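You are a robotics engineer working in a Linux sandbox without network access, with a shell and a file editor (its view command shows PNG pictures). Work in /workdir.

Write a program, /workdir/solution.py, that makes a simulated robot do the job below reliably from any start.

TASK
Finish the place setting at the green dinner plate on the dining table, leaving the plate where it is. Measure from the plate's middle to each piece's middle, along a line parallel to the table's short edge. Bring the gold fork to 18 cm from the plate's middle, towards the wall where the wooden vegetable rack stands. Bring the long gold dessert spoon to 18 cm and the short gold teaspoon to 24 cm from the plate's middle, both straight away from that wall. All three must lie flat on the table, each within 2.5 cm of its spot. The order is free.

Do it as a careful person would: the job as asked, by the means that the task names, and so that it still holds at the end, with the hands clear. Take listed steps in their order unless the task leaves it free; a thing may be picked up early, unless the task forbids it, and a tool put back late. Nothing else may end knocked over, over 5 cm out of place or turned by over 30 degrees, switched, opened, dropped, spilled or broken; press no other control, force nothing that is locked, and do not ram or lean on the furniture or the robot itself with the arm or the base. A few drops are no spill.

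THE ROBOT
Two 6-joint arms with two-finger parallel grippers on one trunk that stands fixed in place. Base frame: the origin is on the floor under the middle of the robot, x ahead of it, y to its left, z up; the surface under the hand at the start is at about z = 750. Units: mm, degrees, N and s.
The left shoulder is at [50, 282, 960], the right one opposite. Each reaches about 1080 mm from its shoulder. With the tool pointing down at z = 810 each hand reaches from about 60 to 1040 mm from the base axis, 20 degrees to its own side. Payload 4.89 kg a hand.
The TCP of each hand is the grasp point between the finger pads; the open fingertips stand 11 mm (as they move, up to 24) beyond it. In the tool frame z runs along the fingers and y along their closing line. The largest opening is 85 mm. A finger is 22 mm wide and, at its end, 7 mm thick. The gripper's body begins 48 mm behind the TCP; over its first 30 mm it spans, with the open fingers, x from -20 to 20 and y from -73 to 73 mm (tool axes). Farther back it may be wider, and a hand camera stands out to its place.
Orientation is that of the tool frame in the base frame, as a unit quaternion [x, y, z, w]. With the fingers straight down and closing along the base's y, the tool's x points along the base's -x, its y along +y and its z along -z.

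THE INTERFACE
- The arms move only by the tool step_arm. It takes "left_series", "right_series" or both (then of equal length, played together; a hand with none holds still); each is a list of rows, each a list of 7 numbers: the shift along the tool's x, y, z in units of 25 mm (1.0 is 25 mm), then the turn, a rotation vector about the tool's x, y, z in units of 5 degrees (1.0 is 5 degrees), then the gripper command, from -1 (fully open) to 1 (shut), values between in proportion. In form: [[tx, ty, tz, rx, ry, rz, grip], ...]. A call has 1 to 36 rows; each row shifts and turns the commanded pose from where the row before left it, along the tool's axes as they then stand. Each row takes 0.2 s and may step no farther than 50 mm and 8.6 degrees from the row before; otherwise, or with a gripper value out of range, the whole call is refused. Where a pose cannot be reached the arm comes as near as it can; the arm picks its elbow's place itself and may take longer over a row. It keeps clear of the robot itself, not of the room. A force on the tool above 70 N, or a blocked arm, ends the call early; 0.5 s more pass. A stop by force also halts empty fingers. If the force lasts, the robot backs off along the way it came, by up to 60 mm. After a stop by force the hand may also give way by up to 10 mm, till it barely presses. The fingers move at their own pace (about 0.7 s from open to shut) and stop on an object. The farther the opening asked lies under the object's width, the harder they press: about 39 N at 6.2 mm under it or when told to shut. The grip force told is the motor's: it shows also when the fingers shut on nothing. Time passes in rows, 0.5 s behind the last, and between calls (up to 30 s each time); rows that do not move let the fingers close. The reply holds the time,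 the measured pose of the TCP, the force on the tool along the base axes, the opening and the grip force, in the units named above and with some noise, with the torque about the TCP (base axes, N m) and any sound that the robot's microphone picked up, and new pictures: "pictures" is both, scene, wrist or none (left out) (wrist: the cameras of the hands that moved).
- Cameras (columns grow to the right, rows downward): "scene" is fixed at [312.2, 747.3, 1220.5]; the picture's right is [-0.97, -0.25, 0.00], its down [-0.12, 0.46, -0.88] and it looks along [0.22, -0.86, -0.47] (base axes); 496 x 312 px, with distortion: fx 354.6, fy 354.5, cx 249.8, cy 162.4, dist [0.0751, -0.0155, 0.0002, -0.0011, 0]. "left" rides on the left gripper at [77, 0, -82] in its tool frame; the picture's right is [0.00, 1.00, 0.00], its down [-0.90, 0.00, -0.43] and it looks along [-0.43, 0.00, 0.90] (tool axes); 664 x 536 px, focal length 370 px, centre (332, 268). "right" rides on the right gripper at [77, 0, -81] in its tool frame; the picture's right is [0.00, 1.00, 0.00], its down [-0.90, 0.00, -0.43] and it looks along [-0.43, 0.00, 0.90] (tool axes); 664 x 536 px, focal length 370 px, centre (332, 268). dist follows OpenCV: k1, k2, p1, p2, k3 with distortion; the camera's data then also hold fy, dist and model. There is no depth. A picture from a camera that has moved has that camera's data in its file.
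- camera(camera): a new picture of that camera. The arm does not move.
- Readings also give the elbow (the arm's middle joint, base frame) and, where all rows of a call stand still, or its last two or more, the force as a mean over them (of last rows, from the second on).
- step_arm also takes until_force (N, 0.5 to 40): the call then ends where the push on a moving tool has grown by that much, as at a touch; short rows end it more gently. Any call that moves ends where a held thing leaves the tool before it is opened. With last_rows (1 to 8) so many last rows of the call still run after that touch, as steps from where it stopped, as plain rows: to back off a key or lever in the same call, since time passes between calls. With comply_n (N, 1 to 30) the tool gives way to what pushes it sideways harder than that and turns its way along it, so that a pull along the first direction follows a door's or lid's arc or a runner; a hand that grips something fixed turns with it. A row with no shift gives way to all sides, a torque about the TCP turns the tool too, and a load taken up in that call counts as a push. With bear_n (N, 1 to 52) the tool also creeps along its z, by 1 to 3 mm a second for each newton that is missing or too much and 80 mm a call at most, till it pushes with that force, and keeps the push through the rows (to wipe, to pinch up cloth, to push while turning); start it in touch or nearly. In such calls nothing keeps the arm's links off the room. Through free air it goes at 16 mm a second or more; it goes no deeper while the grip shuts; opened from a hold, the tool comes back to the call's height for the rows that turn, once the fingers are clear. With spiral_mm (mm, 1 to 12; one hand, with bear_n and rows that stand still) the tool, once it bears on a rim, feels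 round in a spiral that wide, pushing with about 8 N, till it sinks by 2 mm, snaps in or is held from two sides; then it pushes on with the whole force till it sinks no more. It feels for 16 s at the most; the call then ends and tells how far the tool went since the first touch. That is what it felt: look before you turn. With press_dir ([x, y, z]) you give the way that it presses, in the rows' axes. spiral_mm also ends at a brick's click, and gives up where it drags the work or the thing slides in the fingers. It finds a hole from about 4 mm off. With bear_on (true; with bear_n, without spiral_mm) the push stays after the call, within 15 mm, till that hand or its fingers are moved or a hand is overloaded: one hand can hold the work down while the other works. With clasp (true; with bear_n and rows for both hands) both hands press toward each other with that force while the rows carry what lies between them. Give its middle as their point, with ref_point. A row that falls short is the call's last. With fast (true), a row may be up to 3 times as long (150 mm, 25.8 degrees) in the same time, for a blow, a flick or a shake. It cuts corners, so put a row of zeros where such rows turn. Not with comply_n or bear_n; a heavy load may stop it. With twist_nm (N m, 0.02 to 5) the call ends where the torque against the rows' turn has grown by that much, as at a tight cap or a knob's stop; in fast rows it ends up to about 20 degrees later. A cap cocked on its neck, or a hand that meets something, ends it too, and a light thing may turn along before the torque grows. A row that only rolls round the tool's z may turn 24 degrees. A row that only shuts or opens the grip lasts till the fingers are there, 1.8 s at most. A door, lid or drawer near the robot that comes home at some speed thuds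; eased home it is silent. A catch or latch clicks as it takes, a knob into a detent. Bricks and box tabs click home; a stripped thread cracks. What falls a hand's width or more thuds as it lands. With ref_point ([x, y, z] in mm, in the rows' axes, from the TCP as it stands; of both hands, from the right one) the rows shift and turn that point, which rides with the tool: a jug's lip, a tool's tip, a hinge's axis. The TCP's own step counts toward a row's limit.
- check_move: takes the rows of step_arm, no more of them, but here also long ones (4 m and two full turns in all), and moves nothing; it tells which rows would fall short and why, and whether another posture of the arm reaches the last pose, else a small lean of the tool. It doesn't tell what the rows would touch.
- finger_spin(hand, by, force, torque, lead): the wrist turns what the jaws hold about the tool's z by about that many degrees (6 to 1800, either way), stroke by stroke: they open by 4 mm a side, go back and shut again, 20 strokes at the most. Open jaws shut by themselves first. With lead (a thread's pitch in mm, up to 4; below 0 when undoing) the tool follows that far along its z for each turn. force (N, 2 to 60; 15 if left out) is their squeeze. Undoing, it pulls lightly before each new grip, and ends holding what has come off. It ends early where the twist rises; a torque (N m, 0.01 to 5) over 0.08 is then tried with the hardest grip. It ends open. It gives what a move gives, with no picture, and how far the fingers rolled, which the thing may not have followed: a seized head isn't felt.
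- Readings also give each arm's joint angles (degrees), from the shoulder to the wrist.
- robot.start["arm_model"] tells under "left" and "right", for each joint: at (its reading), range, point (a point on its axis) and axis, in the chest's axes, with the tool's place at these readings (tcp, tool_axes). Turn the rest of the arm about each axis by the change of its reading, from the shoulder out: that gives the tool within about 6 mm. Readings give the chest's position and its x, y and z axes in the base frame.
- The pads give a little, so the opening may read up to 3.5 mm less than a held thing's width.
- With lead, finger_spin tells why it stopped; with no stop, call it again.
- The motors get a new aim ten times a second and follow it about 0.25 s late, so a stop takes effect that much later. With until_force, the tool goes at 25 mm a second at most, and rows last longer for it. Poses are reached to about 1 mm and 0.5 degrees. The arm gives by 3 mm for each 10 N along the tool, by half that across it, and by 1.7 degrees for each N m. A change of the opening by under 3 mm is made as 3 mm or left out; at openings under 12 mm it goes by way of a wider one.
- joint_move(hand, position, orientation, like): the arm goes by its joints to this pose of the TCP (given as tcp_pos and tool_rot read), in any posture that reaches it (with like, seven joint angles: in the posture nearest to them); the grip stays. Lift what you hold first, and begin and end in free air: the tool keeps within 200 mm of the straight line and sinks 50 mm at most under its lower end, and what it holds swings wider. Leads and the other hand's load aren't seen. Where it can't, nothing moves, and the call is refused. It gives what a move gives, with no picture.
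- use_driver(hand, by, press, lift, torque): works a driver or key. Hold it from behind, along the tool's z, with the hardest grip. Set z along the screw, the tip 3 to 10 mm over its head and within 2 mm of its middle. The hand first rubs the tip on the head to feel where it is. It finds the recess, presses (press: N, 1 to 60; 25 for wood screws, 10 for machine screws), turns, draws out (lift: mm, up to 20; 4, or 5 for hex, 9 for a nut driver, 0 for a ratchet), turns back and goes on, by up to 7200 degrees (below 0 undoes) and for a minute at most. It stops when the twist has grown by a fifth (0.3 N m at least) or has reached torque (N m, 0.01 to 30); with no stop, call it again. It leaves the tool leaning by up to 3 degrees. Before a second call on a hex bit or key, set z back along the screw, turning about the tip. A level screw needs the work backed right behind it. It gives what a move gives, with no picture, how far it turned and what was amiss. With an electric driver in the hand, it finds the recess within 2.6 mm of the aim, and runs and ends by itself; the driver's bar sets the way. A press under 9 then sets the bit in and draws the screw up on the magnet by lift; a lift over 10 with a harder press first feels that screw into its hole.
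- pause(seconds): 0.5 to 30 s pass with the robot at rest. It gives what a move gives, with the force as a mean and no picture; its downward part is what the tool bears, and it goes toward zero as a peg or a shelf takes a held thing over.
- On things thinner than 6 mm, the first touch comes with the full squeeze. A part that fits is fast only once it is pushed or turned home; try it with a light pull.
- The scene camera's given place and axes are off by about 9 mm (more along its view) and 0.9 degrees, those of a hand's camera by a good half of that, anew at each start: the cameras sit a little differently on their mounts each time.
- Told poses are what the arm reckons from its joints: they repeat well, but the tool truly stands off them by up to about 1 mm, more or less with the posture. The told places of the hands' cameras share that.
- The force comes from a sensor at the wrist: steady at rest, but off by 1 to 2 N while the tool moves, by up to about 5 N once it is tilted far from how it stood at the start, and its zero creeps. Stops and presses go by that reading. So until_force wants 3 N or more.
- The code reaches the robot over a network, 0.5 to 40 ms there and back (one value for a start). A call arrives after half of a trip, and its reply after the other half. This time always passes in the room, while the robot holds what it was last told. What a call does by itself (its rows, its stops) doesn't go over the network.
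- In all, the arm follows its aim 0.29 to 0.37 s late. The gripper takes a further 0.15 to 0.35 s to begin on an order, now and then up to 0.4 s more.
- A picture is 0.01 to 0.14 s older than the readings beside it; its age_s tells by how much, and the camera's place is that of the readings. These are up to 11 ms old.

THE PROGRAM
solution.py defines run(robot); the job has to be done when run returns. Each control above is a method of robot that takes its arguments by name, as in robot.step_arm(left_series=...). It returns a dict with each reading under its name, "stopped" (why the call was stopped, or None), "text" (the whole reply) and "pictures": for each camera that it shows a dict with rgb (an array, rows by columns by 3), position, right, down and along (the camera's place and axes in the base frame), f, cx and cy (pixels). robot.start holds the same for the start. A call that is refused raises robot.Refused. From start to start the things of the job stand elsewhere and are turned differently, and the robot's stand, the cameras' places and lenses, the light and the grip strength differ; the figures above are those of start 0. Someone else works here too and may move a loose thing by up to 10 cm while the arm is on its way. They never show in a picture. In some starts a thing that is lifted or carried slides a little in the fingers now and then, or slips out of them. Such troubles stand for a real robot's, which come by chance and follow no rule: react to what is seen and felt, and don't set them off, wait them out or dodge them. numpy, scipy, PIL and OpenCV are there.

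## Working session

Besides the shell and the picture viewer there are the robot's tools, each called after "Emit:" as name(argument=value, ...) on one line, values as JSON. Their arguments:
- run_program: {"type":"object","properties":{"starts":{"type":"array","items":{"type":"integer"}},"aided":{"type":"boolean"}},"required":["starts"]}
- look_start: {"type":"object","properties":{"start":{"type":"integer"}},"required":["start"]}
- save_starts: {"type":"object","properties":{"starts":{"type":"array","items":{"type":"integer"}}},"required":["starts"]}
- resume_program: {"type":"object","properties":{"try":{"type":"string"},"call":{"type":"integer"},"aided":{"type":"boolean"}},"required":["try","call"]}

Start 0 reads:
time: 0.0
left_tcp_pos: [666.5, 243.8, 964.3]
left_tool_rot: [0.0, 1.0, 0.0, 0.0]
left_wrist_force: [0.0, 0.0, 0.0]
left_moment: [0.0, 0.0, 0.0]
left_grip_width: 85.2
left_grip_force: 0.0
left_joint angles: [4.0, 21.4, 0.0, 91.0, 112.4, 90.0, 3.9]
left_elbow: [214.1, 401.9, 1356.0]
right_tcp_pos: [593.6, -352.6, 981.1]
right_tool_rot: [0.0, 1.0, 0.0, 0.0]
right_wrist_force: [0.0, 0.0, 0.0]
right_moment: [0.0, 0.0, 0.0]
right_grip_width: 85.2
right_grip_force: 0.0
right_joint angles: [-7.2, 8.3, 0.0, 105.3, 113.7, 90.0, -7.3]
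right_elbow: [121.9, -420.9, 1381.0]
chest position: [-0.1, -0.0, 960.0]
chest axes: [[1.0, 0.0004, 0.0], [-0.0004, 1.0, 0.0], [0.0, 0.0, 1.0]]
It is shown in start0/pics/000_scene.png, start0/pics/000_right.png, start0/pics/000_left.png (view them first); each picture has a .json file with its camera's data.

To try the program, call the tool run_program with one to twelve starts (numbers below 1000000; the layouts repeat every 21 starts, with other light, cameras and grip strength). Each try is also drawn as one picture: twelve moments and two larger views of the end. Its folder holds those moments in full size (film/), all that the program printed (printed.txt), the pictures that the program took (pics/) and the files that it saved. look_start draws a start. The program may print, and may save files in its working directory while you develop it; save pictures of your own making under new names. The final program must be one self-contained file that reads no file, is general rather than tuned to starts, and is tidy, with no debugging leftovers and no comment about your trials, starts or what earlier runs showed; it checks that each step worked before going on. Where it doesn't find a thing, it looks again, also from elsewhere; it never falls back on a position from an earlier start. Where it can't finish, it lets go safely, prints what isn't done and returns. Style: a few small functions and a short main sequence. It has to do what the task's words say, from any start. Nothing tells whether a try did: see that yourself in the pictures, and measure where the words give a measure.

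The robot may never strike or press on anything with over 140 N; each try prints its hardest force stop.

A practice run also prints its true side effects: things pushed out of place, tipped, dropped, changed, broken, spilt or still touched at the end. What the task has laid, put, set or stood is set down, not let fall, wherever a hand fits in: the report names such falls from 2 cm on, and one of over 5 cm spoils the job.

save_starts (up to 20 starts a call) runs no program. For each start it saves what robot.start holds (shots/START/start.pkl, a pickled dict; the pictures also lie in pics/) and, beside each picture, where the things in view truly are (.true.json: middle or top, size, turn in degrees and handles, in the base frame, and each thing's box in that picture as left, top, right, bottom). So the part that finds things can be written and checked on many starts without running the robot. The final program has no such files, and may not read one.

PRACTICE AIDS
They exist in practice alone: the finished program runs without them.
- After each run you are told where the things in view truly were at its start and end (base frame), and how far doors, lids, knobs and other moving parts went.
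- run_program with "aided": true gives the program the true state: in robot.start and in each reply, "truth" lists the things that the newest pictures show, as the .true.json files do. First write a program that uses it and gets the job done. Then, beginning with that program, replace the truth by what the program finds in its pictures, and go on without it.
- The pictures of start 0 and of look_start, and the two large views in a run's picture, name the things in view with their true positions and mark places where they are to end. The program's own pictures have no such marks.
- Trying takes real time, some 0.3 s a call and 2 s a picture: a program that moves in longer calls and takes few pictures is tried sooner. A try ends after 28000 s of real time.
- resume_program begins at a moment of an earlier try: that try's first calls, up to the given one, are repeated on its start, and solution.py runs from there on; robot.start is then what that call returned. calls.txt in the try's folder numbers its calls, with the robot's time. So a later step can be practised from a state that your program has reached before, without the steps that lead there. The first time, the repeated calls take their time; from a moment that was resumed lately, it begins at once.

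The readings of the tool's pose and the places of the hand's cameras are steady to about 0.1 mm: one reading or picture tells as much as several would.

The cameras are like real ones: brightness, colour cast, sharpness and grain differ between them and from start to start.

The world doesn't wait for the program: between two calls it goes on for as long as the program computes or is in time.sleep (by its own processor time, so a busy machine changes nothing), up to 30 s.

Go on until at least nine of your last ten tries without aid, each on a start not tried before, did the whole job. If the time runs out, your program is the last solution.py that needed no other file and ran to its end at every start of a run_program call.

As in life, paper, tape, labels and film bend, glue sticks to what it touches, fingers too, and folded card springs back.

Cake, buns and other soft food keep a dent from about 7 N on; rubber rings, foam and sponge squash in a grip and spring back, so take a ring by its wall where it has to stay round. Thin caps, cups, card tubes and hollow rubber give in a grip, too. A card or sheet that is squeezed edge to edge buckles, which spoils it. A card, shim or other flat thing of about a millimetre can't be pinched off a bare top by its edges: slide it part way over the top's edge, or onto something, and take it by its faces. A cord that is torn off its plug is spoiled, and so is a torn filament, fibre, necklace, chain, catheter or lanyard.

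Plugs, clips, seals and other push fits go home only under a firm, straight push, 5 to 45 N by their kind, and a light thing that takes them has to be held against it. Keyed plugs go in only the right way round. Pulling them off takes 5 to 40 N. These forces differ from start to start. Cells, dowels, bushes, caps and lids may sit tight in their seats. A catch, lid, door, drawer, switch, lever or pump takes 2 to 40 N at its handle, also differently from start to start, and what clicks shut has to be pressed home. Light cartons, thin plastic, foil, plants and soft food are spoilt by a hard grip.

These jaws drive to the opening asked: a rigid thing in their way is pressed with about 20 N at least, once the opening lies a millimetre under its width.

```bash
cd /workdir; ls -laR . | head -50; cat start0/pics/*.json; nproc; python3 -c "import cv2, scipy, numpy; print(cv2.__version__, scipy.__version__, numpy.__version__)"; pip list 2>/dev/null
```

```text
.:
total 16
drwxr-xr-x  4 agent agent 4096 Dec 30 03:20 .
drwxr-xr-x 22 root  root  4096 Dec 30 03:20 ..
drwxr-xr-x  2 agent agent 4096 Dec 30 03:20 pics
drwxr-xr-x  3 agent agent 4096 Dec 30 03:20 start0

./pics:
total 8
drwxr-xr-x 2 agent agent 4096 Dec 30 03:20 .
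drwxr-xr-x 4 agent agent 4096 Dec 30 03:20 ..

./start0:
total 12
drwxr-xr-x 3 agent agent 4096 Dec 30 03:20 .
drwxr-xr-x 4 agent agent 4096 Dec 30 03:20 ..
drwxr-xr-x 2 agent agent 4096 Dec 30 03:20 pics

./start0/pics:
total 1008
drwxr-xr-x 2 agent agent   4096 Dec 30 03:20 .
drwxr-xr-x 3 agent agent   4096 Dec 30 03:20 ..
-rw-r--r-- 1 agent agent    194 Jan  1  1970 000_left.json
-rw-r--r-- 1 agent agent 440990 Jan  1  1970 000_left.png
-rw-r--r-- 1 agent agent    196 Jan  1  1970 000_right.json
-rw-r--r-- 1 agent agent 365806 Jan  1  1970 000_right.png
-rw-r--r-- 1 agent agent    276 Jan  1  1970 000_scene.json
-rw-r--r-- 1 agent agent 200455 Jan  1  1970 000_scene.png
{"position": [589.8, 243.5, 1046.8], "right": [-0.0007, 1.0, -0.0017], "down": [0.9026, 0.0013, 0.4305], "along": [0.4305, -0.0012, -0.9026], "f": 369.8, "cx": 332.0, "cy": 268.0, "age_s": 0.12}{"position": [516.8, -352.4, 1062.7], "right": [-0.0013, 1.0, -0.0009], "down": [0.9025, 0.0016, 0.4306], "along": [0.4306, -0.0002, -0.9025], "f": 369.8, "cx": 332.0, "cy": 268.0, "age_s": 0.113}{"position": [312.2, 747.3, 1220.5], "right": [-0.9694, -0.2454, 0.0], "down": [-0.1154, 0.4559, -0.8825], "along": [0.2166, -0.8556, -0.4702], "f": 354.6, "cx": 249.8, "cy": 162.4, "fy": 354.5, "dist": [0.0751, -0.0155, 0.0002, -0.0011, 0], "model": "radial", "age_s": 0.104}2
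4.12.0 1.16.1 2.3.5
```

View /workdir/start0/pics/000_scene.png

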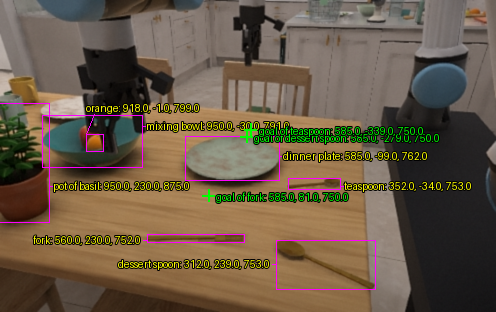

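View /workdir/start0/pics/000_left.png

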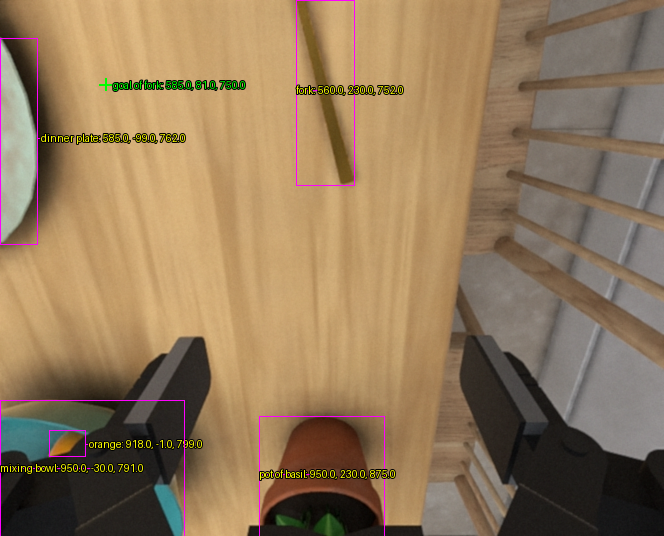

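View /workdir/start0/pics/000_right.png

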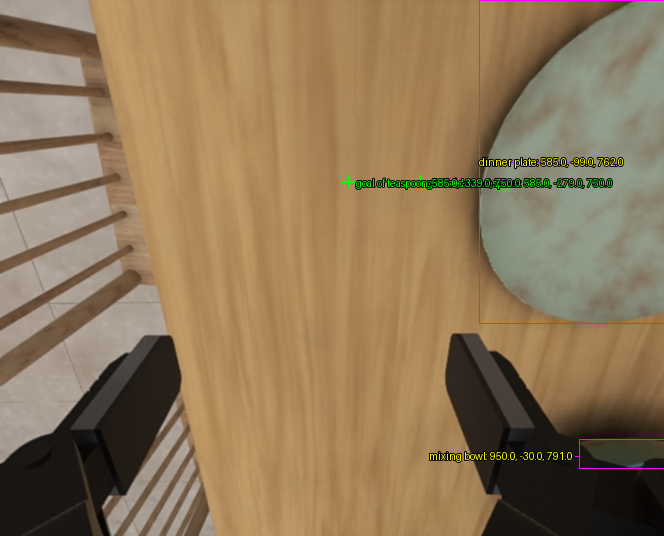

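Emit:
save_starts(starts=[0,1,2,3,4,5,6,7,8,9,10,11,12,13,14,15,16,17,18,19])

```text
shots/0: start.pkl, pics/000_scene.true.json, pics/000_right.true.json, pics/000_left.true.json
shots/1: start.pkl, pics/000_scene.true.json, pics/000_right.true.json, pics/000_left.true.json
shots/2: start.pkl, pics/000_scene.true.json, pics/000_right.true.json, pics/000_left.true.json
shots/3: start.pkl, pics/000_scene.true.json, pics/000_right.true.json, pics/000_left.true.json
shots/4: start.pkl, pics/000_scene.true.json, pics/000_right.true.json, pics/000_left.true.json
shots/5: start.pkl, pics/000_scene.true.json, pics/000_right.true.json, pics/000_left.true.json
shots/6: start.pkl, pics/000_scene.true.json, pics/000_right.true.json, pics/000_left.true.json
shots/7: start.pkl, pics/000_scene.true.json, pics/000_right.true.json, pics/000_left.true.json
shots/8: start.pkl, pics/000_scene.true.json, pics/000_right.true.json, pics/000_left.true.json
shots/9: start.pkl, pics/000_scene.true.json, pics/000_right.true.json, pics/000_left.true.json
shots/10: start.pkl, pics/000_scene.true.json, pics/000_right.true.json, pics/000_left.true.json
shots/11: start.pkl, pics/000_scene.true.json, pics/000_right.true.json, pics/000_left.true.json
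shots/12: start.pkl, pics/000_scene.true.json, pics/000_right.true.json, pics/000_left.true.json
shots/13: start.pkl, pics/000_scene.true.json, pics/000_right.true.json, pics/000_left.true.json
shots/14: start.pkl, pics/000_scene.true.json, pics/000_right.true.json, pics/000_left.true.json
shots/15: start.pkl, pics/000_scene.true.json, pics/000_right.true.json, pics/000_left.true.json
shots/16: start.pkl, pics/000_scene.true.json, pics/000_right.true.json, pics/000_left.true.json
shots/17: start.pkl, pics/000_scene.true.json, pics/000_right.true.json, pics/000_left.true.json
shots/18: start.pkl, pics/000_scene.true.json, pics/000_right.true.json, pics/000_left.true.json
shots/19: start.pkl, pics/000_scene.true.json, pics/000_right.true.json, pics/000_left.true.json
```

Emit:
look_start(start=1)

```text
time: 0.0
left_tcp_pos: [536.0, 165.1, 975.5]
left_tool_rot: [-0.001, 1.0, 0.0, 0.0]
left_wrist_force: [0.0, 0.0, 0.0]
left_moment: [0.0, 0.0, 0.0]
left_grip_width: 85.2
left_grip_force: 0.0
left_joint angles: [13.8, 9.0, 0.0, 105.4, 114.5, 90.0, 13.9]
left_elbow: [123.0, 397.1, 1379.9]
right_tcp_pos: [705.7, -296.8, 994.7]
right_tool_rot: [-0.001, 1.0, 0.001, 0.001]
right_wrist_force: [0.0, 0.0, 0.0]
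right_moment: [0.0, 0.0, 0.0]
right_grip_width: 85.2
right_grip_force: 0.1
right_joint angles: [-1.0, 23.2, 0.0, 83.6, 107.0, 89.9, -1.1]
right_elbow: [228.0, -416.1, 1350.7]
chest position: [-0.0, -0.1, 959.9]
chest axes: [[1.0, 0.0004, 0.0], [-0.0004, 1.0, 0.0], [0.0, 0.0, 1.0]]
pictures: runs/002_start1/pics/000_scene.png, runs/002_start1/pics/000_right.png, runs/002_start1/pics/000_left.png
```

```bash
cd /workdir; ls shots/0 shots/0/pics; cat shots/0/pics/000_scene.true.json; echo; cat shots/1/pics/000_scene.true.json; python3 -c "
import pickle
s=pickle.load(open('shots/0/start.pkl','rb'))
for k,v in s.items():
    if k=='pictures':
        for c,p in v.items(): print(c,{a:(b if a!='rgb' else b.shape) for a,b in p.items()})
    else: print(k,repr(v))
"
python3 -c "
import cv2,numpy as np
ims=[cv2.imread(f'shots/{i}/pics/000_scene.png') for i in range(20)]
print([i.shape for i in ims])
for k in range(2):
    L=[cv2.resize(i,(496,312)) for i in ims[k*10:k*10+10]]+[np.zeros((312,496,3),np.uint8)]*2
    cv2.imwrite(f'/tmp/m{k}.png',np.vstack([np.hstack(L[r*3:r*3+3]) for r in range(4)]))
"
```

```text
shots/0:
pics
start.pkl

shots/0/pics:
000_left.json
000_left.png
000_left.true.json
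000_right.json
000_right.png
000_right.true.json
000_scene.json
000_scene.png
000_scene.true.json
{"time_s": 0.0, "things": [{"name": "fork", "centre": [560.0, 230.0, 752.0], "size": [22.0, 190.0, 4.0], "yaw": 105.0, "tilt": 0, "foot_top_z": [750.0, 754.0], "box": [147, 234, 244, 242]}, {"name": "dessert spoon", "centre": [312.0, 239.0, 753.0], "size": [37.0, 184.0, 7.0], "yaw": -110.0, "tilt": 0, "foot_top_z": [750.0, 757.0], "box": [276, 240, 375, 289]}, {"name": "teaspoon", "centre": [352.0, -34.0, 753.0], "size": [27.0, 134.0, 7.0], "yaw": 115.0, "tilt": 0, "foot_top_z": [750.0, 757.0], "box": [288, 178, 340, 189]}, {"name": "pot of basil", "centre": [950.0, 230.0, 875.0], "size": [160.0, 160.0, 250.0], "yaw": 110.0, "tilt": 0, "foot_top_z": [750.0, 1000.0], "box": [-16, 103, 49, 222]}, {"name": "dinner plate", "centre": [585.0, -99.0, 762.0], "size": [260.0, 247.0, 24.0], "yaw": 90.0, "tilt": 0, "foot_top_z": [750.0, 774.0], "box": [185, 136, 279, 180]}, {"name": "orange", "centre": [918.0, -1.0, 799.0], "size": [76.0, 76.0, 70.0], "yaw": 130.0, "tilt": 1, "foot_top_z": [764.0, 834.0], "box": [86, 134, 103, 151]}, {"name": "mixing bowl", "centre": [950.0, -30.0, 791.0], "size": [250.0, 238.0, 82.0], "yaw": 90.0, "tilt": 0, "foot_top_z": [750.0, 832.0], "box": [42, 115, 142, 167]}]}
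{"time_s": 0.0, "things": [{"name": "fork", "centre": [560.0, 230.0, 752.0], "size": [22.0, 190.0, 4.0], "yaw": 105.0, "tilt": 0, "foot_top_z": [750.0, 754.0], "box": [384, 214, 472, 258]}, {"name": "dessert spoon", "centre": [314.0, 229.0, 753.0], "size": [37.0, 184.0, 7.0], "yaw": -110.0, "tilt": 0, "foot_top_z": [750.0, 757.0], "box": [363, 181, 382, 203]}, {"name": "teaspoon", "centre": [281.0, 76.0, 753.0], "size": [27.0, 134.0, 7.0], "yaw": 115.0, "tilt": 0, "foot_top_z": [750.0, 757.0], "box": [285, 180, 323, 198]}, {"name": "dinner plate", "centre": [500.0, -113.0, 762.0], "size": [260.0, 247.0, 24.0], "yaw": 90.0, "tilt": 0, "foot_top_z": [750.0, 774.0], "box": [147, 194, 294, 246]}, {"name": "orange", "centre": [918.0, -1.0, 799.0], "size": [76.0, 76.0, 70.0], "yaw": 130.0, "tilt": 1, "foot_top_z": [764.0, 834.0], "box": [313, 301, 392, 326]}, {"name": "apple", "centre": [981.0, -56.0, 798.0], "size": [75.0, 75.0, 65.0], "yaw": 90.0, "tilt": 4, "foot_top_z": [762.0, 835.0]}, {"name": "mixing bowl", "centre": [950.0, -30.0, 791.0], "size": [250.0, 238.0, 82.0], "yaw": 90.0, "tilt": 0, "foot_top_z": [750.0, 832.0], "box": [171, 265, 484, 328]}]}stopped None
text 'time: 0.0\nleft_tcp_pos: [666.5, 243.8, 964.3]\nleft_tool_rot: [0.0, 1.0, 0.0, 0.0]\nleft_wrist_force: [0.0, 0.0, 0.0]\nleft_moment: [0.0, 0.0, 0.0]\nleft_grip_width: 85.2\nleft_grip_force: 0.0\nleft_joint angles: [4.0, 21.4, 0.0, 91.0, 112.4, 90.0, 3.9]\nleft_elbow: [214.1, 401.9, 1356.0]\nright_tcp_pos: [593.6, -352.6, 981.1]\nright_tool_rot: [0.0, 1.0, 0.0, 0.0]\nright_wrist_force: [0.0, 0.0, 0.0]\nright_moment: [0.0, 0.0, 0.0]\nright_grip_width: 85.2\nright_grip_force: 0.0\nright_joint angles: [-7.2, 8.3, 0.0, 105.3, 113.7, 90.0, -7.3]\nright_elbow: [121.9, -420.9, 1381.0]\nchest position: [-0.1, -0.0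, 960.0]\nchest axes: [[1.0, 0.0004, 0.0], [-0.0004, 1.0, 0.0], [0.0, 0.0, 1.0]]'
time 0.0
left_tcp_pos [666.5, 243.8, 964.3]
left_tool_rot [0.0, 1.0, 0.0, 0.0]
left_wrist_force [0.0, 0.0, 0.0]
left_moment [0.0, 0.0, 0.0]
left_grip_width 85.2
left_grip_force 0.0
left_joint angles [4.0, 21.4, 0.0, 91.0, 112.4, 90.0, 3.9]
left_elbow [214.1, 401.9, 1356.0]
right_tcp_pos [593.6, -352.6, 981.1]
right_tool_rot [0.0, 1.0, 0.0, 0.0]
right_wrist_force [0.0, 0.0, 0.0]
right_moment [0.0, 0.0, 0.0]
right_grip_width 85.2
right_grip_force 0.0
right_joint angles [-7.2, 8.3, 0.0, 105.3, 113.7, 90.0, -7.3]
right_elbow [121.9, -420.9, 1381.0]
chest position [-0.1, -0.0, 960.0]
chest axes [[1.0, 0.0004, 0.0], [-0.0004, 1.0, 0.0], [0.0, 0.0, 1.0]]
scene {'position': array([ 312.2,  747.3, 1220.5]), 'right': array([-0.9694, -0.2454,  0.    ]), 'down': array([-0.1154,  0.4559, -0.8825]), 'along': array([ 0.2166, -0.8556, -0.4702]), 'f': 354.6, 'cx': 249.8, 'cy': 162.4, 'fy': 354.5, 'dist': array([ 0.0751, -0.0155,  0.0002, -0.0011,  0.    ]), 'model': 'radial', 'age_s': 0.104, 'rgb': (312, 496, 3)}
right {'position': array([ 516.8, -352.4, 1062.7]), 'right': array([-1.3e-03,  1.0e+00, -9.0e-04]), 'down': array([0.9025, 0.0016, 0.4306]), 'along': array([ 4.306e-01, -2.000e-04, -9.025e-01]), 'f': 369.8, 'cx': 332.0, 'cy': 268.0, 'age_s': 0.113, 'rgb': (536, 664, 3)}
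left {'position': array([ 589.8,  243.5, 1046.8]), 'right': array([-7.0e-04,  1.0e+00, -1.7e-03]), 'down': array([0.9026, 0.0013, 0.4305]), 'along': array([ 0.4305, -0.0012, -0.9026]), 'f': 369.8, 'cx': 332.0, 'cy': 268.0, 'age_s': 0.12, 'rgb': (536, 664, 3)}
arm_model {'left': {'at': [3.95, 21.38, 0.0, 91.01, 112.41, 89.95, 3.93], 'range': [[-170.0, 170.0], [-95.0, 112.0], [0.0, 0.0], [2.0, 164.0], [-66.0, 273.0], [-170.0, 170.0], [-175.0, 175.0]], 'point': [[60.0, 420.0, 0.0], [50.5, 282.3, 0.0], [50.5, 282.3, 0.0], [214.1, 402.3, 395.7], [575.7, 377.4, 246.4], [566.9, 250.7, 246.4], [666.7, 243.7, 146.4]], 'axis': [[0.0, 0.0, -1.0], [0.0689, 0.9976, 0.0], [0.0, 0.0, 0.0], [0.0689, 0.9976, 0.0], [-0.0689, -0.9976, 0.0], [0.9976, -0.0689, 0.0002], [-0.0002, 0.0008, 1.0]], 'slides': [False, False, False, False, False, False, False], 'tcp': [666.7, 243.6, 4.4], 'tool_axes': [[-1.0, 0.0004, -0.0002], [0.0004, 1.0, -0.0008], [0.0002, -0.0008, -1.0]]}, 'right': {'at': [-7.25, 8.33, 0.0, 105.35, 113.71, 90.01, -7.26], 'range': [[-170.0, 170.0], [-95.0, 112.0], [0.0, 0.0], [2.0, 164.0], [-66.0, 273.0], [-170.0, 170.0], [-175.0, 175.0]], 'point': [[60.0, -420.0, 0.0], [77.4, -283.1, 0.0], [77.4, -283.1, 0.0], [122.0, -420.8, 420.5], [478.1, -466.1, 263.1], [494.1, -340.1, 263.1], [593.4, -352.8, 163.1]], 'axis': [[0.0, 0.0, 1.0], [0.1262, 0.992, 0.0], [0.0, 0.0, 0.0], [0.1262, 0.992, 0.0], [-0.1262, -0.992, 0.0], [-0.992, 0.1262, -0.0005], [0.0005, -0.0002, -1.0]], 'slides': [False, False, False, False, False, False, False], 'tcp': [593.5, -352.8, 21.1], 'tool_axes': [[-1.0, -0.0002, -0.0005], [-0.0002, 1.0, -0.0002], [0.0005, -0.0002, -1.0]]}}
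[(312, 496, 3), (312, 496, 3), (312, 496, 3), (312, 496, 3), (312, 496, 3), (312, 496, 3), (312, 496, 3), (312, 496, 3), (312, 496, 3), (312, 496, 3), (312, 496, 3), (312, 496, 3), (312, 496, 3), (312, 496, 3), (312, 496, 3), (312, 496, 3), (312, 496, 3), (312, 496, 3), (312, 496, 3), (312, 496, 3)]
```

View /tmp/m0.png

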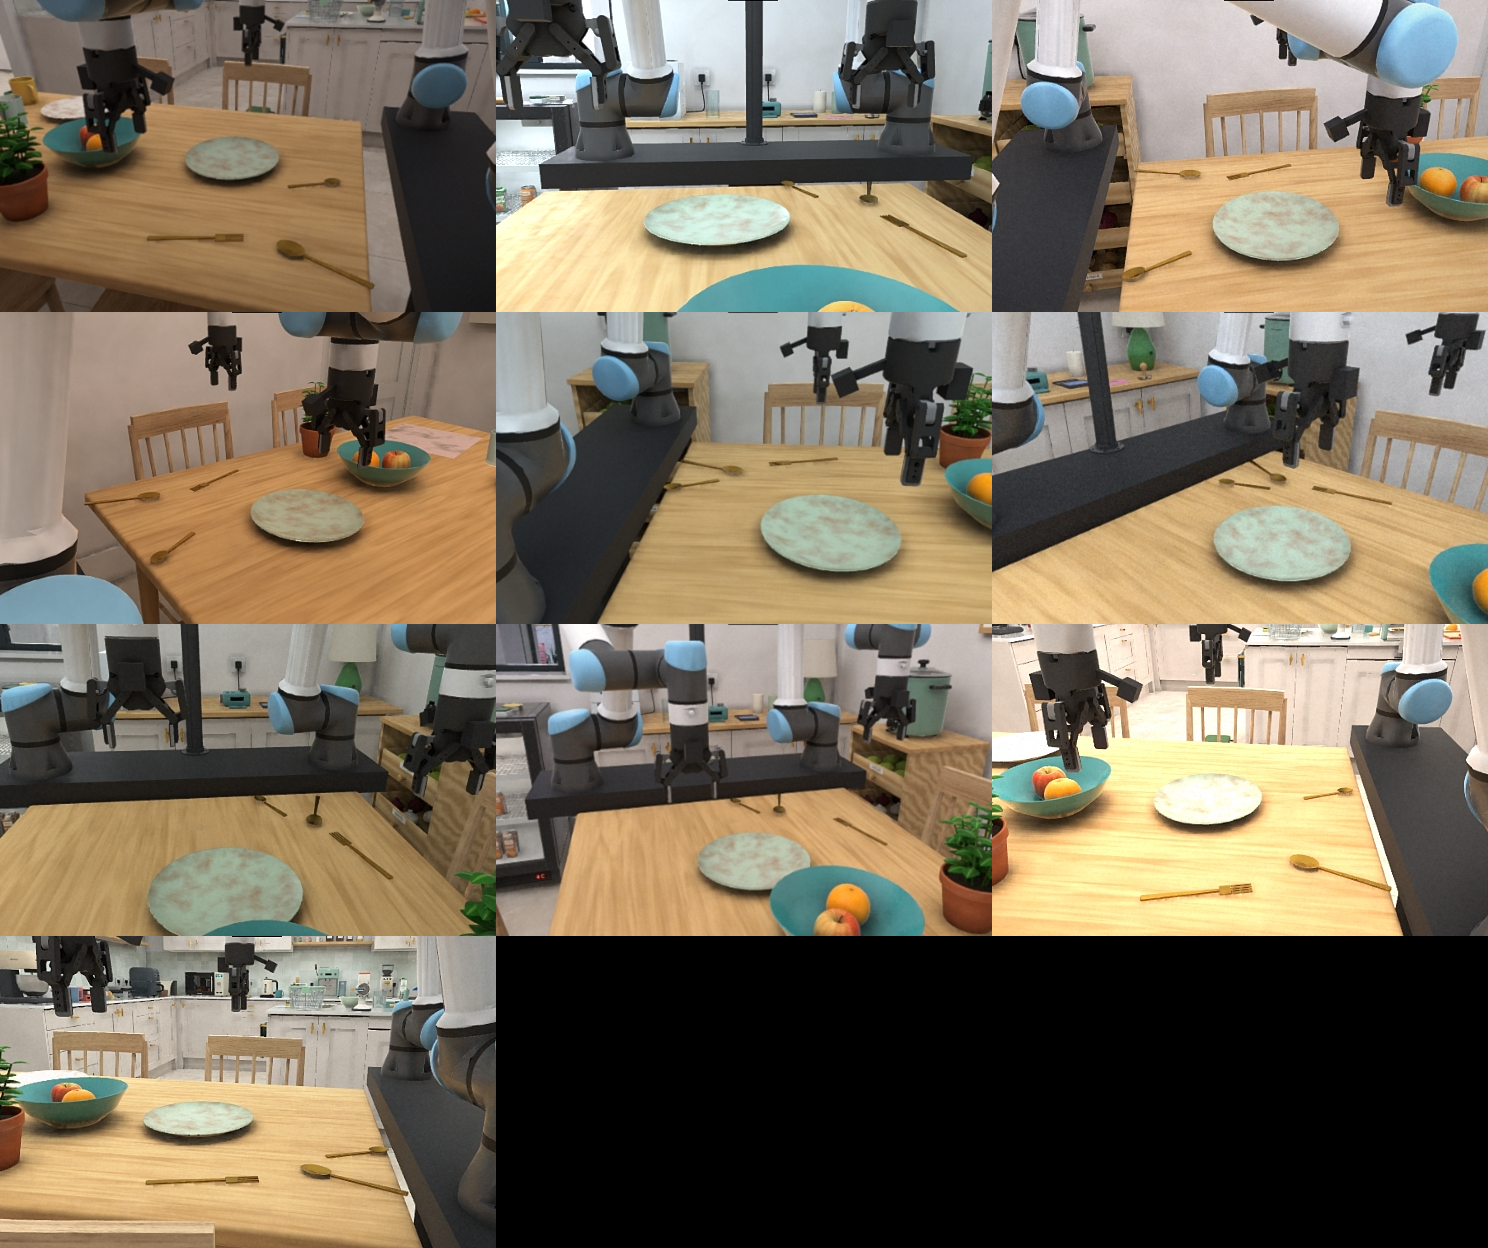

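View /tmp/m1.png

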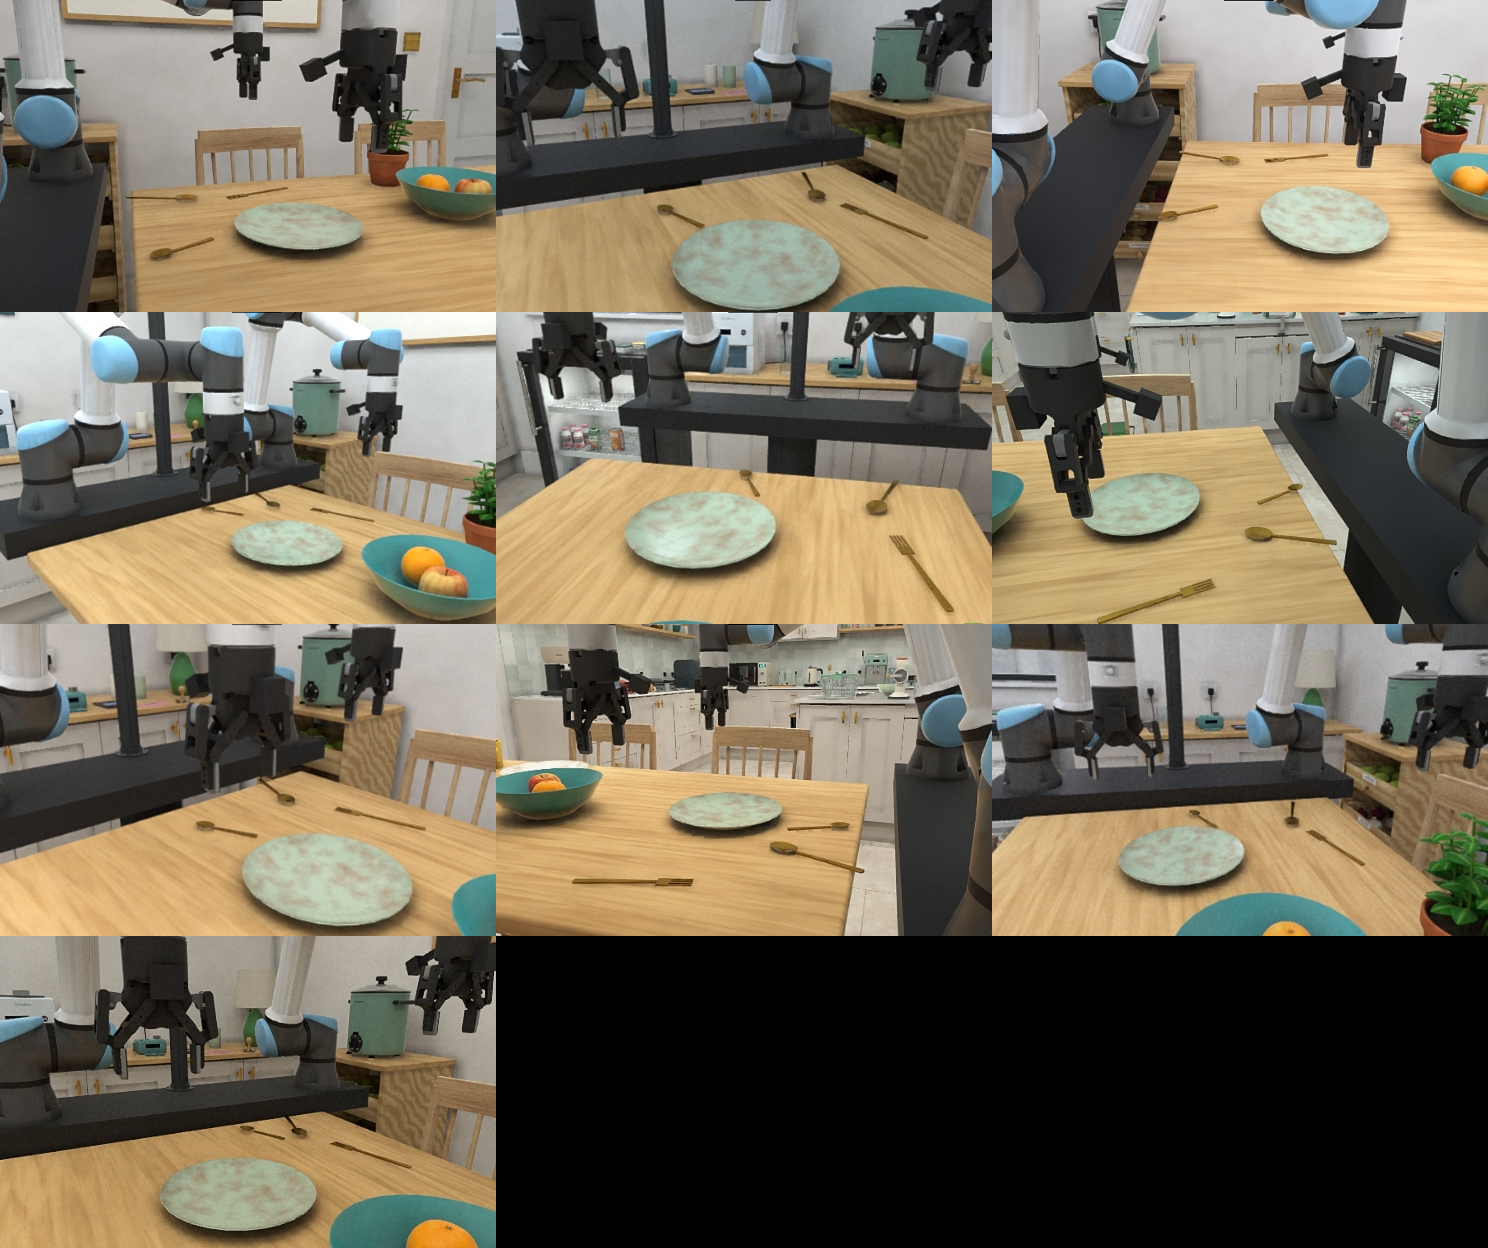

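```bash
cd /workdir; python3 -c "
import json,pickle
for i in range(20):
    T={}
    for c in ['scene','left','right']:
        for t in json.load(open(f'shots/{i}/pics/000_{c}.true.json'))['things']: T[t['name']]=t
    s=pickle.load(open(f'shots/{i}/start.pkl','rb'))
    print(i,' | '.join(f\"{n[:5]} {T[n]['centre'][0]:.0f},{T[n]['centre'][1]:.0f},{T[n]['yaw']:.0f}\" if n in T else n[:5]+' -' for n in ['dinner plate','fork','dessert spoon','teaspoon','mixing bowl','pot of basil']), s['left_tcp_pos'],s['right_tcp_pos'], [n for n in T if n not in ['dinner plate','fork','dessert spoon','teaspoon','mixing bowl','pot of basil','orange','apple']], s['pictures']['left']['f'],s['pictures']['left']['rgb'].shape, 'dist' in s['pictures']['left'])
"
python3 -c "
import cv2,numpy as np
for c in ['left','right']:
    ims=[cv2.imread(f'shots/{i}/pics/000_{c}.png') for i in range(20)]
    L=[cv2.resize(i,(332,268),interpolation=cv2.INTER_AREA) for i in ims]
    cv2.imwrite(f'/tmp/m{c}.png',np.vstack([np.hstack(L[r*5:r*5+5]) for r in range(4)]))
"
```

```text
0 dinne 585,-99,90 | fork 560,230,105 | desse 312,239,-110 | teasp 352,-34,115 | mixin 950,-30,90 | pot o 950,230,110 [666.5, 243.8, 964.3] [593.6, -352.6, 981.1] [] 369.8 (536, 664, 3) False
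1 dinne 500,-113,90 | fork 560,230,105 | desse 314,229,-110 | teasp 281,76,115 | mixin 950,-30,90 | pot o - [536.0, 165.1, 975.5] [705.7, -296.8, 994.7] [] 369.8 (536, 664, 3) False
2 dinne 532,-48,90 | fork 560,230,105 | desse 313,268,-110 | teasp 293,-124,115 | mixin 950,-30,90 | pot o 950,230,110 [644.4, 303.6, 1035.8] [655.0, -224.8, 936.1] ['dining table'] 369.8 (536, 664, 3) False
3 dinne 656,-44,90 | fork 610,280,105 | desse 348,303,-110 | teasp 352,26,115 | mixin - | pot o 1000,280,110 [666.9, 324.8, 1010.9] [585.7, -198.7, 975.8] ['dining table'] 369.8 (536, 664, 3) False
4 dinne 539,-122,90 | fork 510,230,105 | desse 265,178,-110 | teasp 237,73,115 | mixin - | pot o 900,230,110 [532.2, 177.3, 949.8] [593.5, -307.8, 994.9] [] 369.8 (536, 664, 3) False
5 dinne 515,-14,90 | fork 510,280,105 | desse 264,258,-110 | teasp 282,149,115 | mixin 900,20,90 | pot o 900,280,110 [626.7, 414.7, 1009.0] [614.3, -101.1, 1000.1] ['dining table'] 369.8 (536, 664, 3) False
6 dinne 620,47,90 | fork 510,330,105 | desse 300,300,-110 | teasp 262,189,115 | mixin 900,70,90 | pot o 900,330,110 [622.5, 411.3, 938.3] [555.2, -78.5, 1014.6] ['dining table'] 369.8 (536, 664, 3) False
7 dinne 612,-1,90 | fork 510,330,105 | desse 266,186,-110 | teasp 264,74,115 | mixin 900,70,90 | pot o 900,330,110 [519.4, 366.6, 1012.9] [619.4, -139.3, 943.7] [] 369.8 (536, 664, 3) False
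8 dinne 555,-36,90 | fork 510,280,105 | desse 267,197,-110 | teasp 264,-116,115 | mixin 900,20,90 | pot o 900,280,110 [675.6, 253.9, 991.0] [570.9, -234.4, 1015.7] [] 369.8 (536, 664, 3) False
9 dinne 602,40,90 | fork 510,330,105 | desse 262,279,-110 | teasp 243,154,115 | mixin - | pot o 900,330,110 [666.8, 386.9, 1041.2] [541.9, -143.0, 1018.4] [] 369.8 (536, 664, 3) False
10 dinne 555,-9,90 | fork 560,280,105 | desse 306,300,-110 | teasp 319,-28,115 | mixin - | pot o - [536.3, 303.7, 1013.7] [559.1, -227.5, 978.6] ['dining table'] 369.8 (536, 664, 3) False
11 dinne 618,-19,90 | fork 560,280,105 | desse 350,250,-110 | teasp 389,-80,115 | mixin - | pot o 950,280,110 [643.2, 321.7, 1027.3] [631.4, -256.7, 1001.3] [] 369.8 (536, 664, 3) False
12 dinne 577,-110,90 | fork 560,230,105 | desse 310,228,-110 | teasp 292,-74,115 | mixin - | pot o 950,230,110 [714.2, 312.4, 958.2] [593.5, -236.5, 973.7] ['dining table'] 369.8 (536, 664, 3) False
13 dinne 566,-60,90 | fork 510,230,105 | desse 261,160,-110 | teasp 263,-15,115 | mixin 900,-30,90 | pot o 900,230,110 [602.5, 239.8, 955.2] [583.6, -253.6, 934.8] ['dining table'] 369.8 (536, 664, 3) False
14 dinne 784,-77,90 | fork 810,280,105 | desse 559,252,-110 | teasp 555,-37,115 | mixin - | pot o - [574.1, 212.7, 1024.8] [725.6, -309.1, 974.5] ['dining table'] 369.8 (536, 664, 3) False
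15 dinne 601,-11,90 | fork 560,280,105 | desse 303,157,-110 | teasp 279,-9,115 | mixin 950,20,90 | pot o 950,280,110 [615.3, 333.0, 1003.6] [699.4, -186.9, 948.2] [] 369.8 (536, 664, 3) False
16 dinne 636,-52,90 | fork 560,230,105 | desse 300,179,-110 | teasp 391,-52,115 | mixin 950,-30,90 | pot o - [530.3, 181.8, 979.7] [614.6, -208.4, 961.1] [] 369.8 (536, 664, 3) False
17 dinne 532,-63,90 | fork 560,280,105 | desse 301,107,-110 | teasp 316,-47,115 | mixin 950,20,90 | pot o 950,280,110 [659.5, 188.9, 955.0] [646.1, -293.7, 936.4] [] 369.8 (536, 664, 3) False
18 dinne 509,-15,90 | fork 510,330,105 | desse 300,300,-110 | teasp 297,49,115 | mixin 900,70,90 | pot o 900,330,110 [663.4, 454.6, 982.6] [547.5, -118.4, 962.3] [] 369.8 (536, 664, 3) False
19 dinne 565,-112,90 | fork 510,230,105 | desse 268,194,-110 | teasp 287,88,115 | mixin 900,-30,90 | pot o 900,230,110 [682.4, 212.5, 1037.0] [630.5, -254.1, 997.7] [] 369.8 (536, 664, 3) False
```

View /tmp/mleft.png

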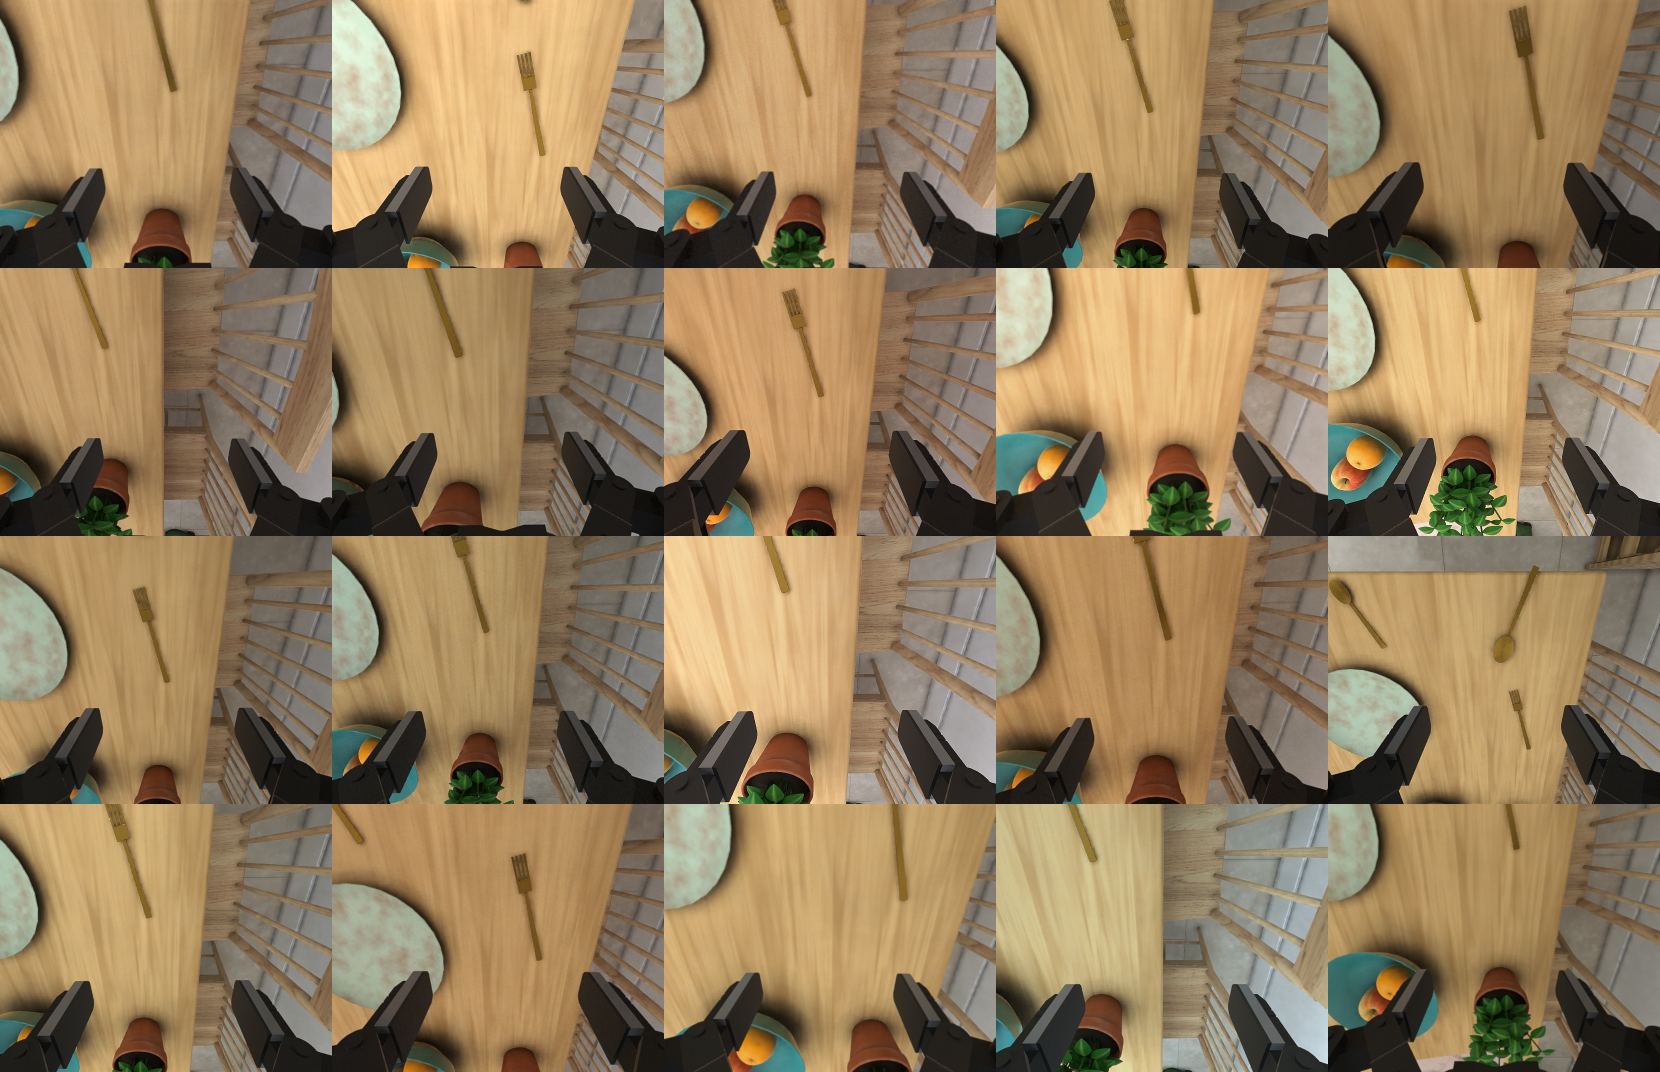

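View /workdir/runs/002_start1/pics/000_scene.png

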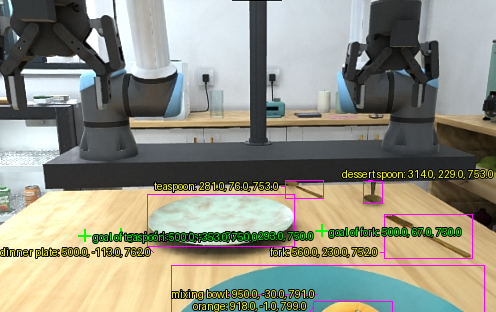

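```bash
cd /workdir; grep -ho '{"name": "dining table[^}]*}' shots/{2,3,5,6,14}/pics/000_scene.true.json
cat > solution.py <<'EOF'
import numpy as np, json
from scipy.spatial.transform import Rotation as Rot
TABLE=750.
DOWN=Rot.from_quat([0,1,0,0])
class R:
    pass
S=R()
def upd(r):
    S.last=r
    for t in r.get('truth',[]) or []:
        if isinstance(t,dict) and 'name' in t: S.T[t['name']]=t
    return r
def rows_to(hand,pos,yaw,width,step=45,start=None):
    p0=np.array(S.last[hand+'_tcp_pos']); r0=Rot.from_quat(S.last[hand+'_tool_rot'])
    if start: p0,r0=start
    r1=Rot.from_euler('z',yaw,degrees=True)*DOWN
    rv=(r0.inv()*r1).as_rotvec(degrees=True); d=np.array(pos)-p0
    n=int(max(1,np.ceil(np.linalg.norm(d)/step),np.ceil(np.linalg.norm(rv)/8)))
    g=1-2*width/85
    return [[*((r0*Rot.from_rotvec(rv*i/n,degrees=True)).inv().apply(d/n)/25),*(rv/n/5),g] for i in range(n)]
def move(hand,pos,yaw,width,step=45,**kw):
    rows=rows_to(hand,pos,yaw,width,step)
    for i in range(0,len(rows),36):
        r=upd(S.robot.step_arm(**{hand+'_series':[[float(v) for v in x] for x in rows[i:i+36]]},**kw))
        print(hand,np.round(pos,1),'->',r[hand+'_tcp_pos'],'F',r[hand+'_wrist_force'],'w',r[hand+'_grip_width'],r[hand+'_grip_force'],r['stopped'],'t',r['time'])
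        if r['stopped']: break
    return r
def hold(hand,width,n=1,**kw):
    r=upd(S.robot.step_arm(**{hand+'_series':[[0,0,0,0,0,0,1-2*width/85]]*n},**kw))
    print(hand,'hold',width,r[hand+'_tcp_pos'],'F',r[hand+'_wrist_force'],'w',r[hand+'_grip_width'],r[hand+'_grip_force'],r['stopped'],'t',r['time'])
    return r
def run(robot):
    S.robot=robot; S.T={}; upd(robot.start)
    print(robot.start['truth'])
    r=move('left',[330,250,1120],0,85,pictures='both'); print(r['text']); print([k for k in r])
    move('left',[560,250,1120],0,85,pictures='wrist')
    move('left',[520,480,1150],0,85,pictures='wrist')
    move('right',[330,-100,1120],0,85,pictures='wrist')
    move('right',[520,-100,1120],0,85,pictures='wrist')
    for p,y in [([264,258,774],-20),([300,300,774],-20),([237,73,774],25),([260,350,774],-20),([220,0,774],0),([600,300,774],-20)]:
        c=robot.check_move(right_series=[[float(v) for v in x] for x in rows_to('right',p,y,30)])
        print(p,c['text'],[k for k in c])
    P=np.array(S.T['dinner plate']['centre'][:2])
    for name,hand,off in [('dessert spoon','right',-180),('teaspoon','right',-240),('fork','left',180)]:
        t=S.T[name]; c=np.array(t['centre'][:2]); yaw=(t['yaw']+180)%180-90
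        if hand=='left': move('right',[520,-480,1100],0,85)
        move(hand,[*c,1000],yaw,85,pictures='wrist')
        move(hand,[*c,900],yaw,85,pictures='wrist')
        t=S.T[name]; c=np.array(t['centre'][:2]); yaw=(t['yaw']+180)%180-90
        move(hand,[*c,800],yaw,32,pictures='wrist')
        move(hand,[*c,782],yaw,32,until_force=4)
        r=move(hand,[*c,765],yaw,32,step=1,until_force=4); print(r['text'])
        r=hold(hand,32,3)
        z=r[hand+'_tcp_pos'][2]
        move(hand,[*c,z+1.5],yaw,32,pictures='wrist')
        hold(hand,0,1); hold(hand,0,2)
        move(hand,[*c,z+40],yaw,0,step=15,pictures='both')
        print(S.T[name])
        g=P+[0,off]
        move(hand,[c[0],g[1],z+40] if hand=='right' else [*g,z+40],0,0,step=30)
        move(hand,[*g,z+40],0,0,step=30,pictures='wrist')
        print(S.T[name])
        move(hand,[*g,z+8],0,0,step=15)
        move(hand,[*g,z],0,0,step=1,until_force=4)
        hold(hand,28,1)
        move(hand,[*g,z+60],0,28,step=20)
        move(hand,[*g,1000],0,85,pictures='wrist')
        print(S.T[name])
EOF
```

```text
{"name": "dining table", "top": [950.0, -80.0, 750.0], "size": [840.0, 1400.0], "yaw": 90.0}
{"name": "dining table", "top": [1000.0, -30.0, 750.0], "size": [840.0, 1400.0], "yaw": 90.0}
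{"name": "dining table", "top": [900.0, -30.0, 750.0], "size": [840.0, 1400.0], "yaw": 90.0}
{"name": "dining table", "top": [900.0, 20.0, 750.0], "size": [840.0, 1400.0], "yaw": 90.0}
{"name": "dining table", "top": [1200.0, -30.0, 750.0], "size": [840.0, 1400.0], "yaw": 90.0}
```

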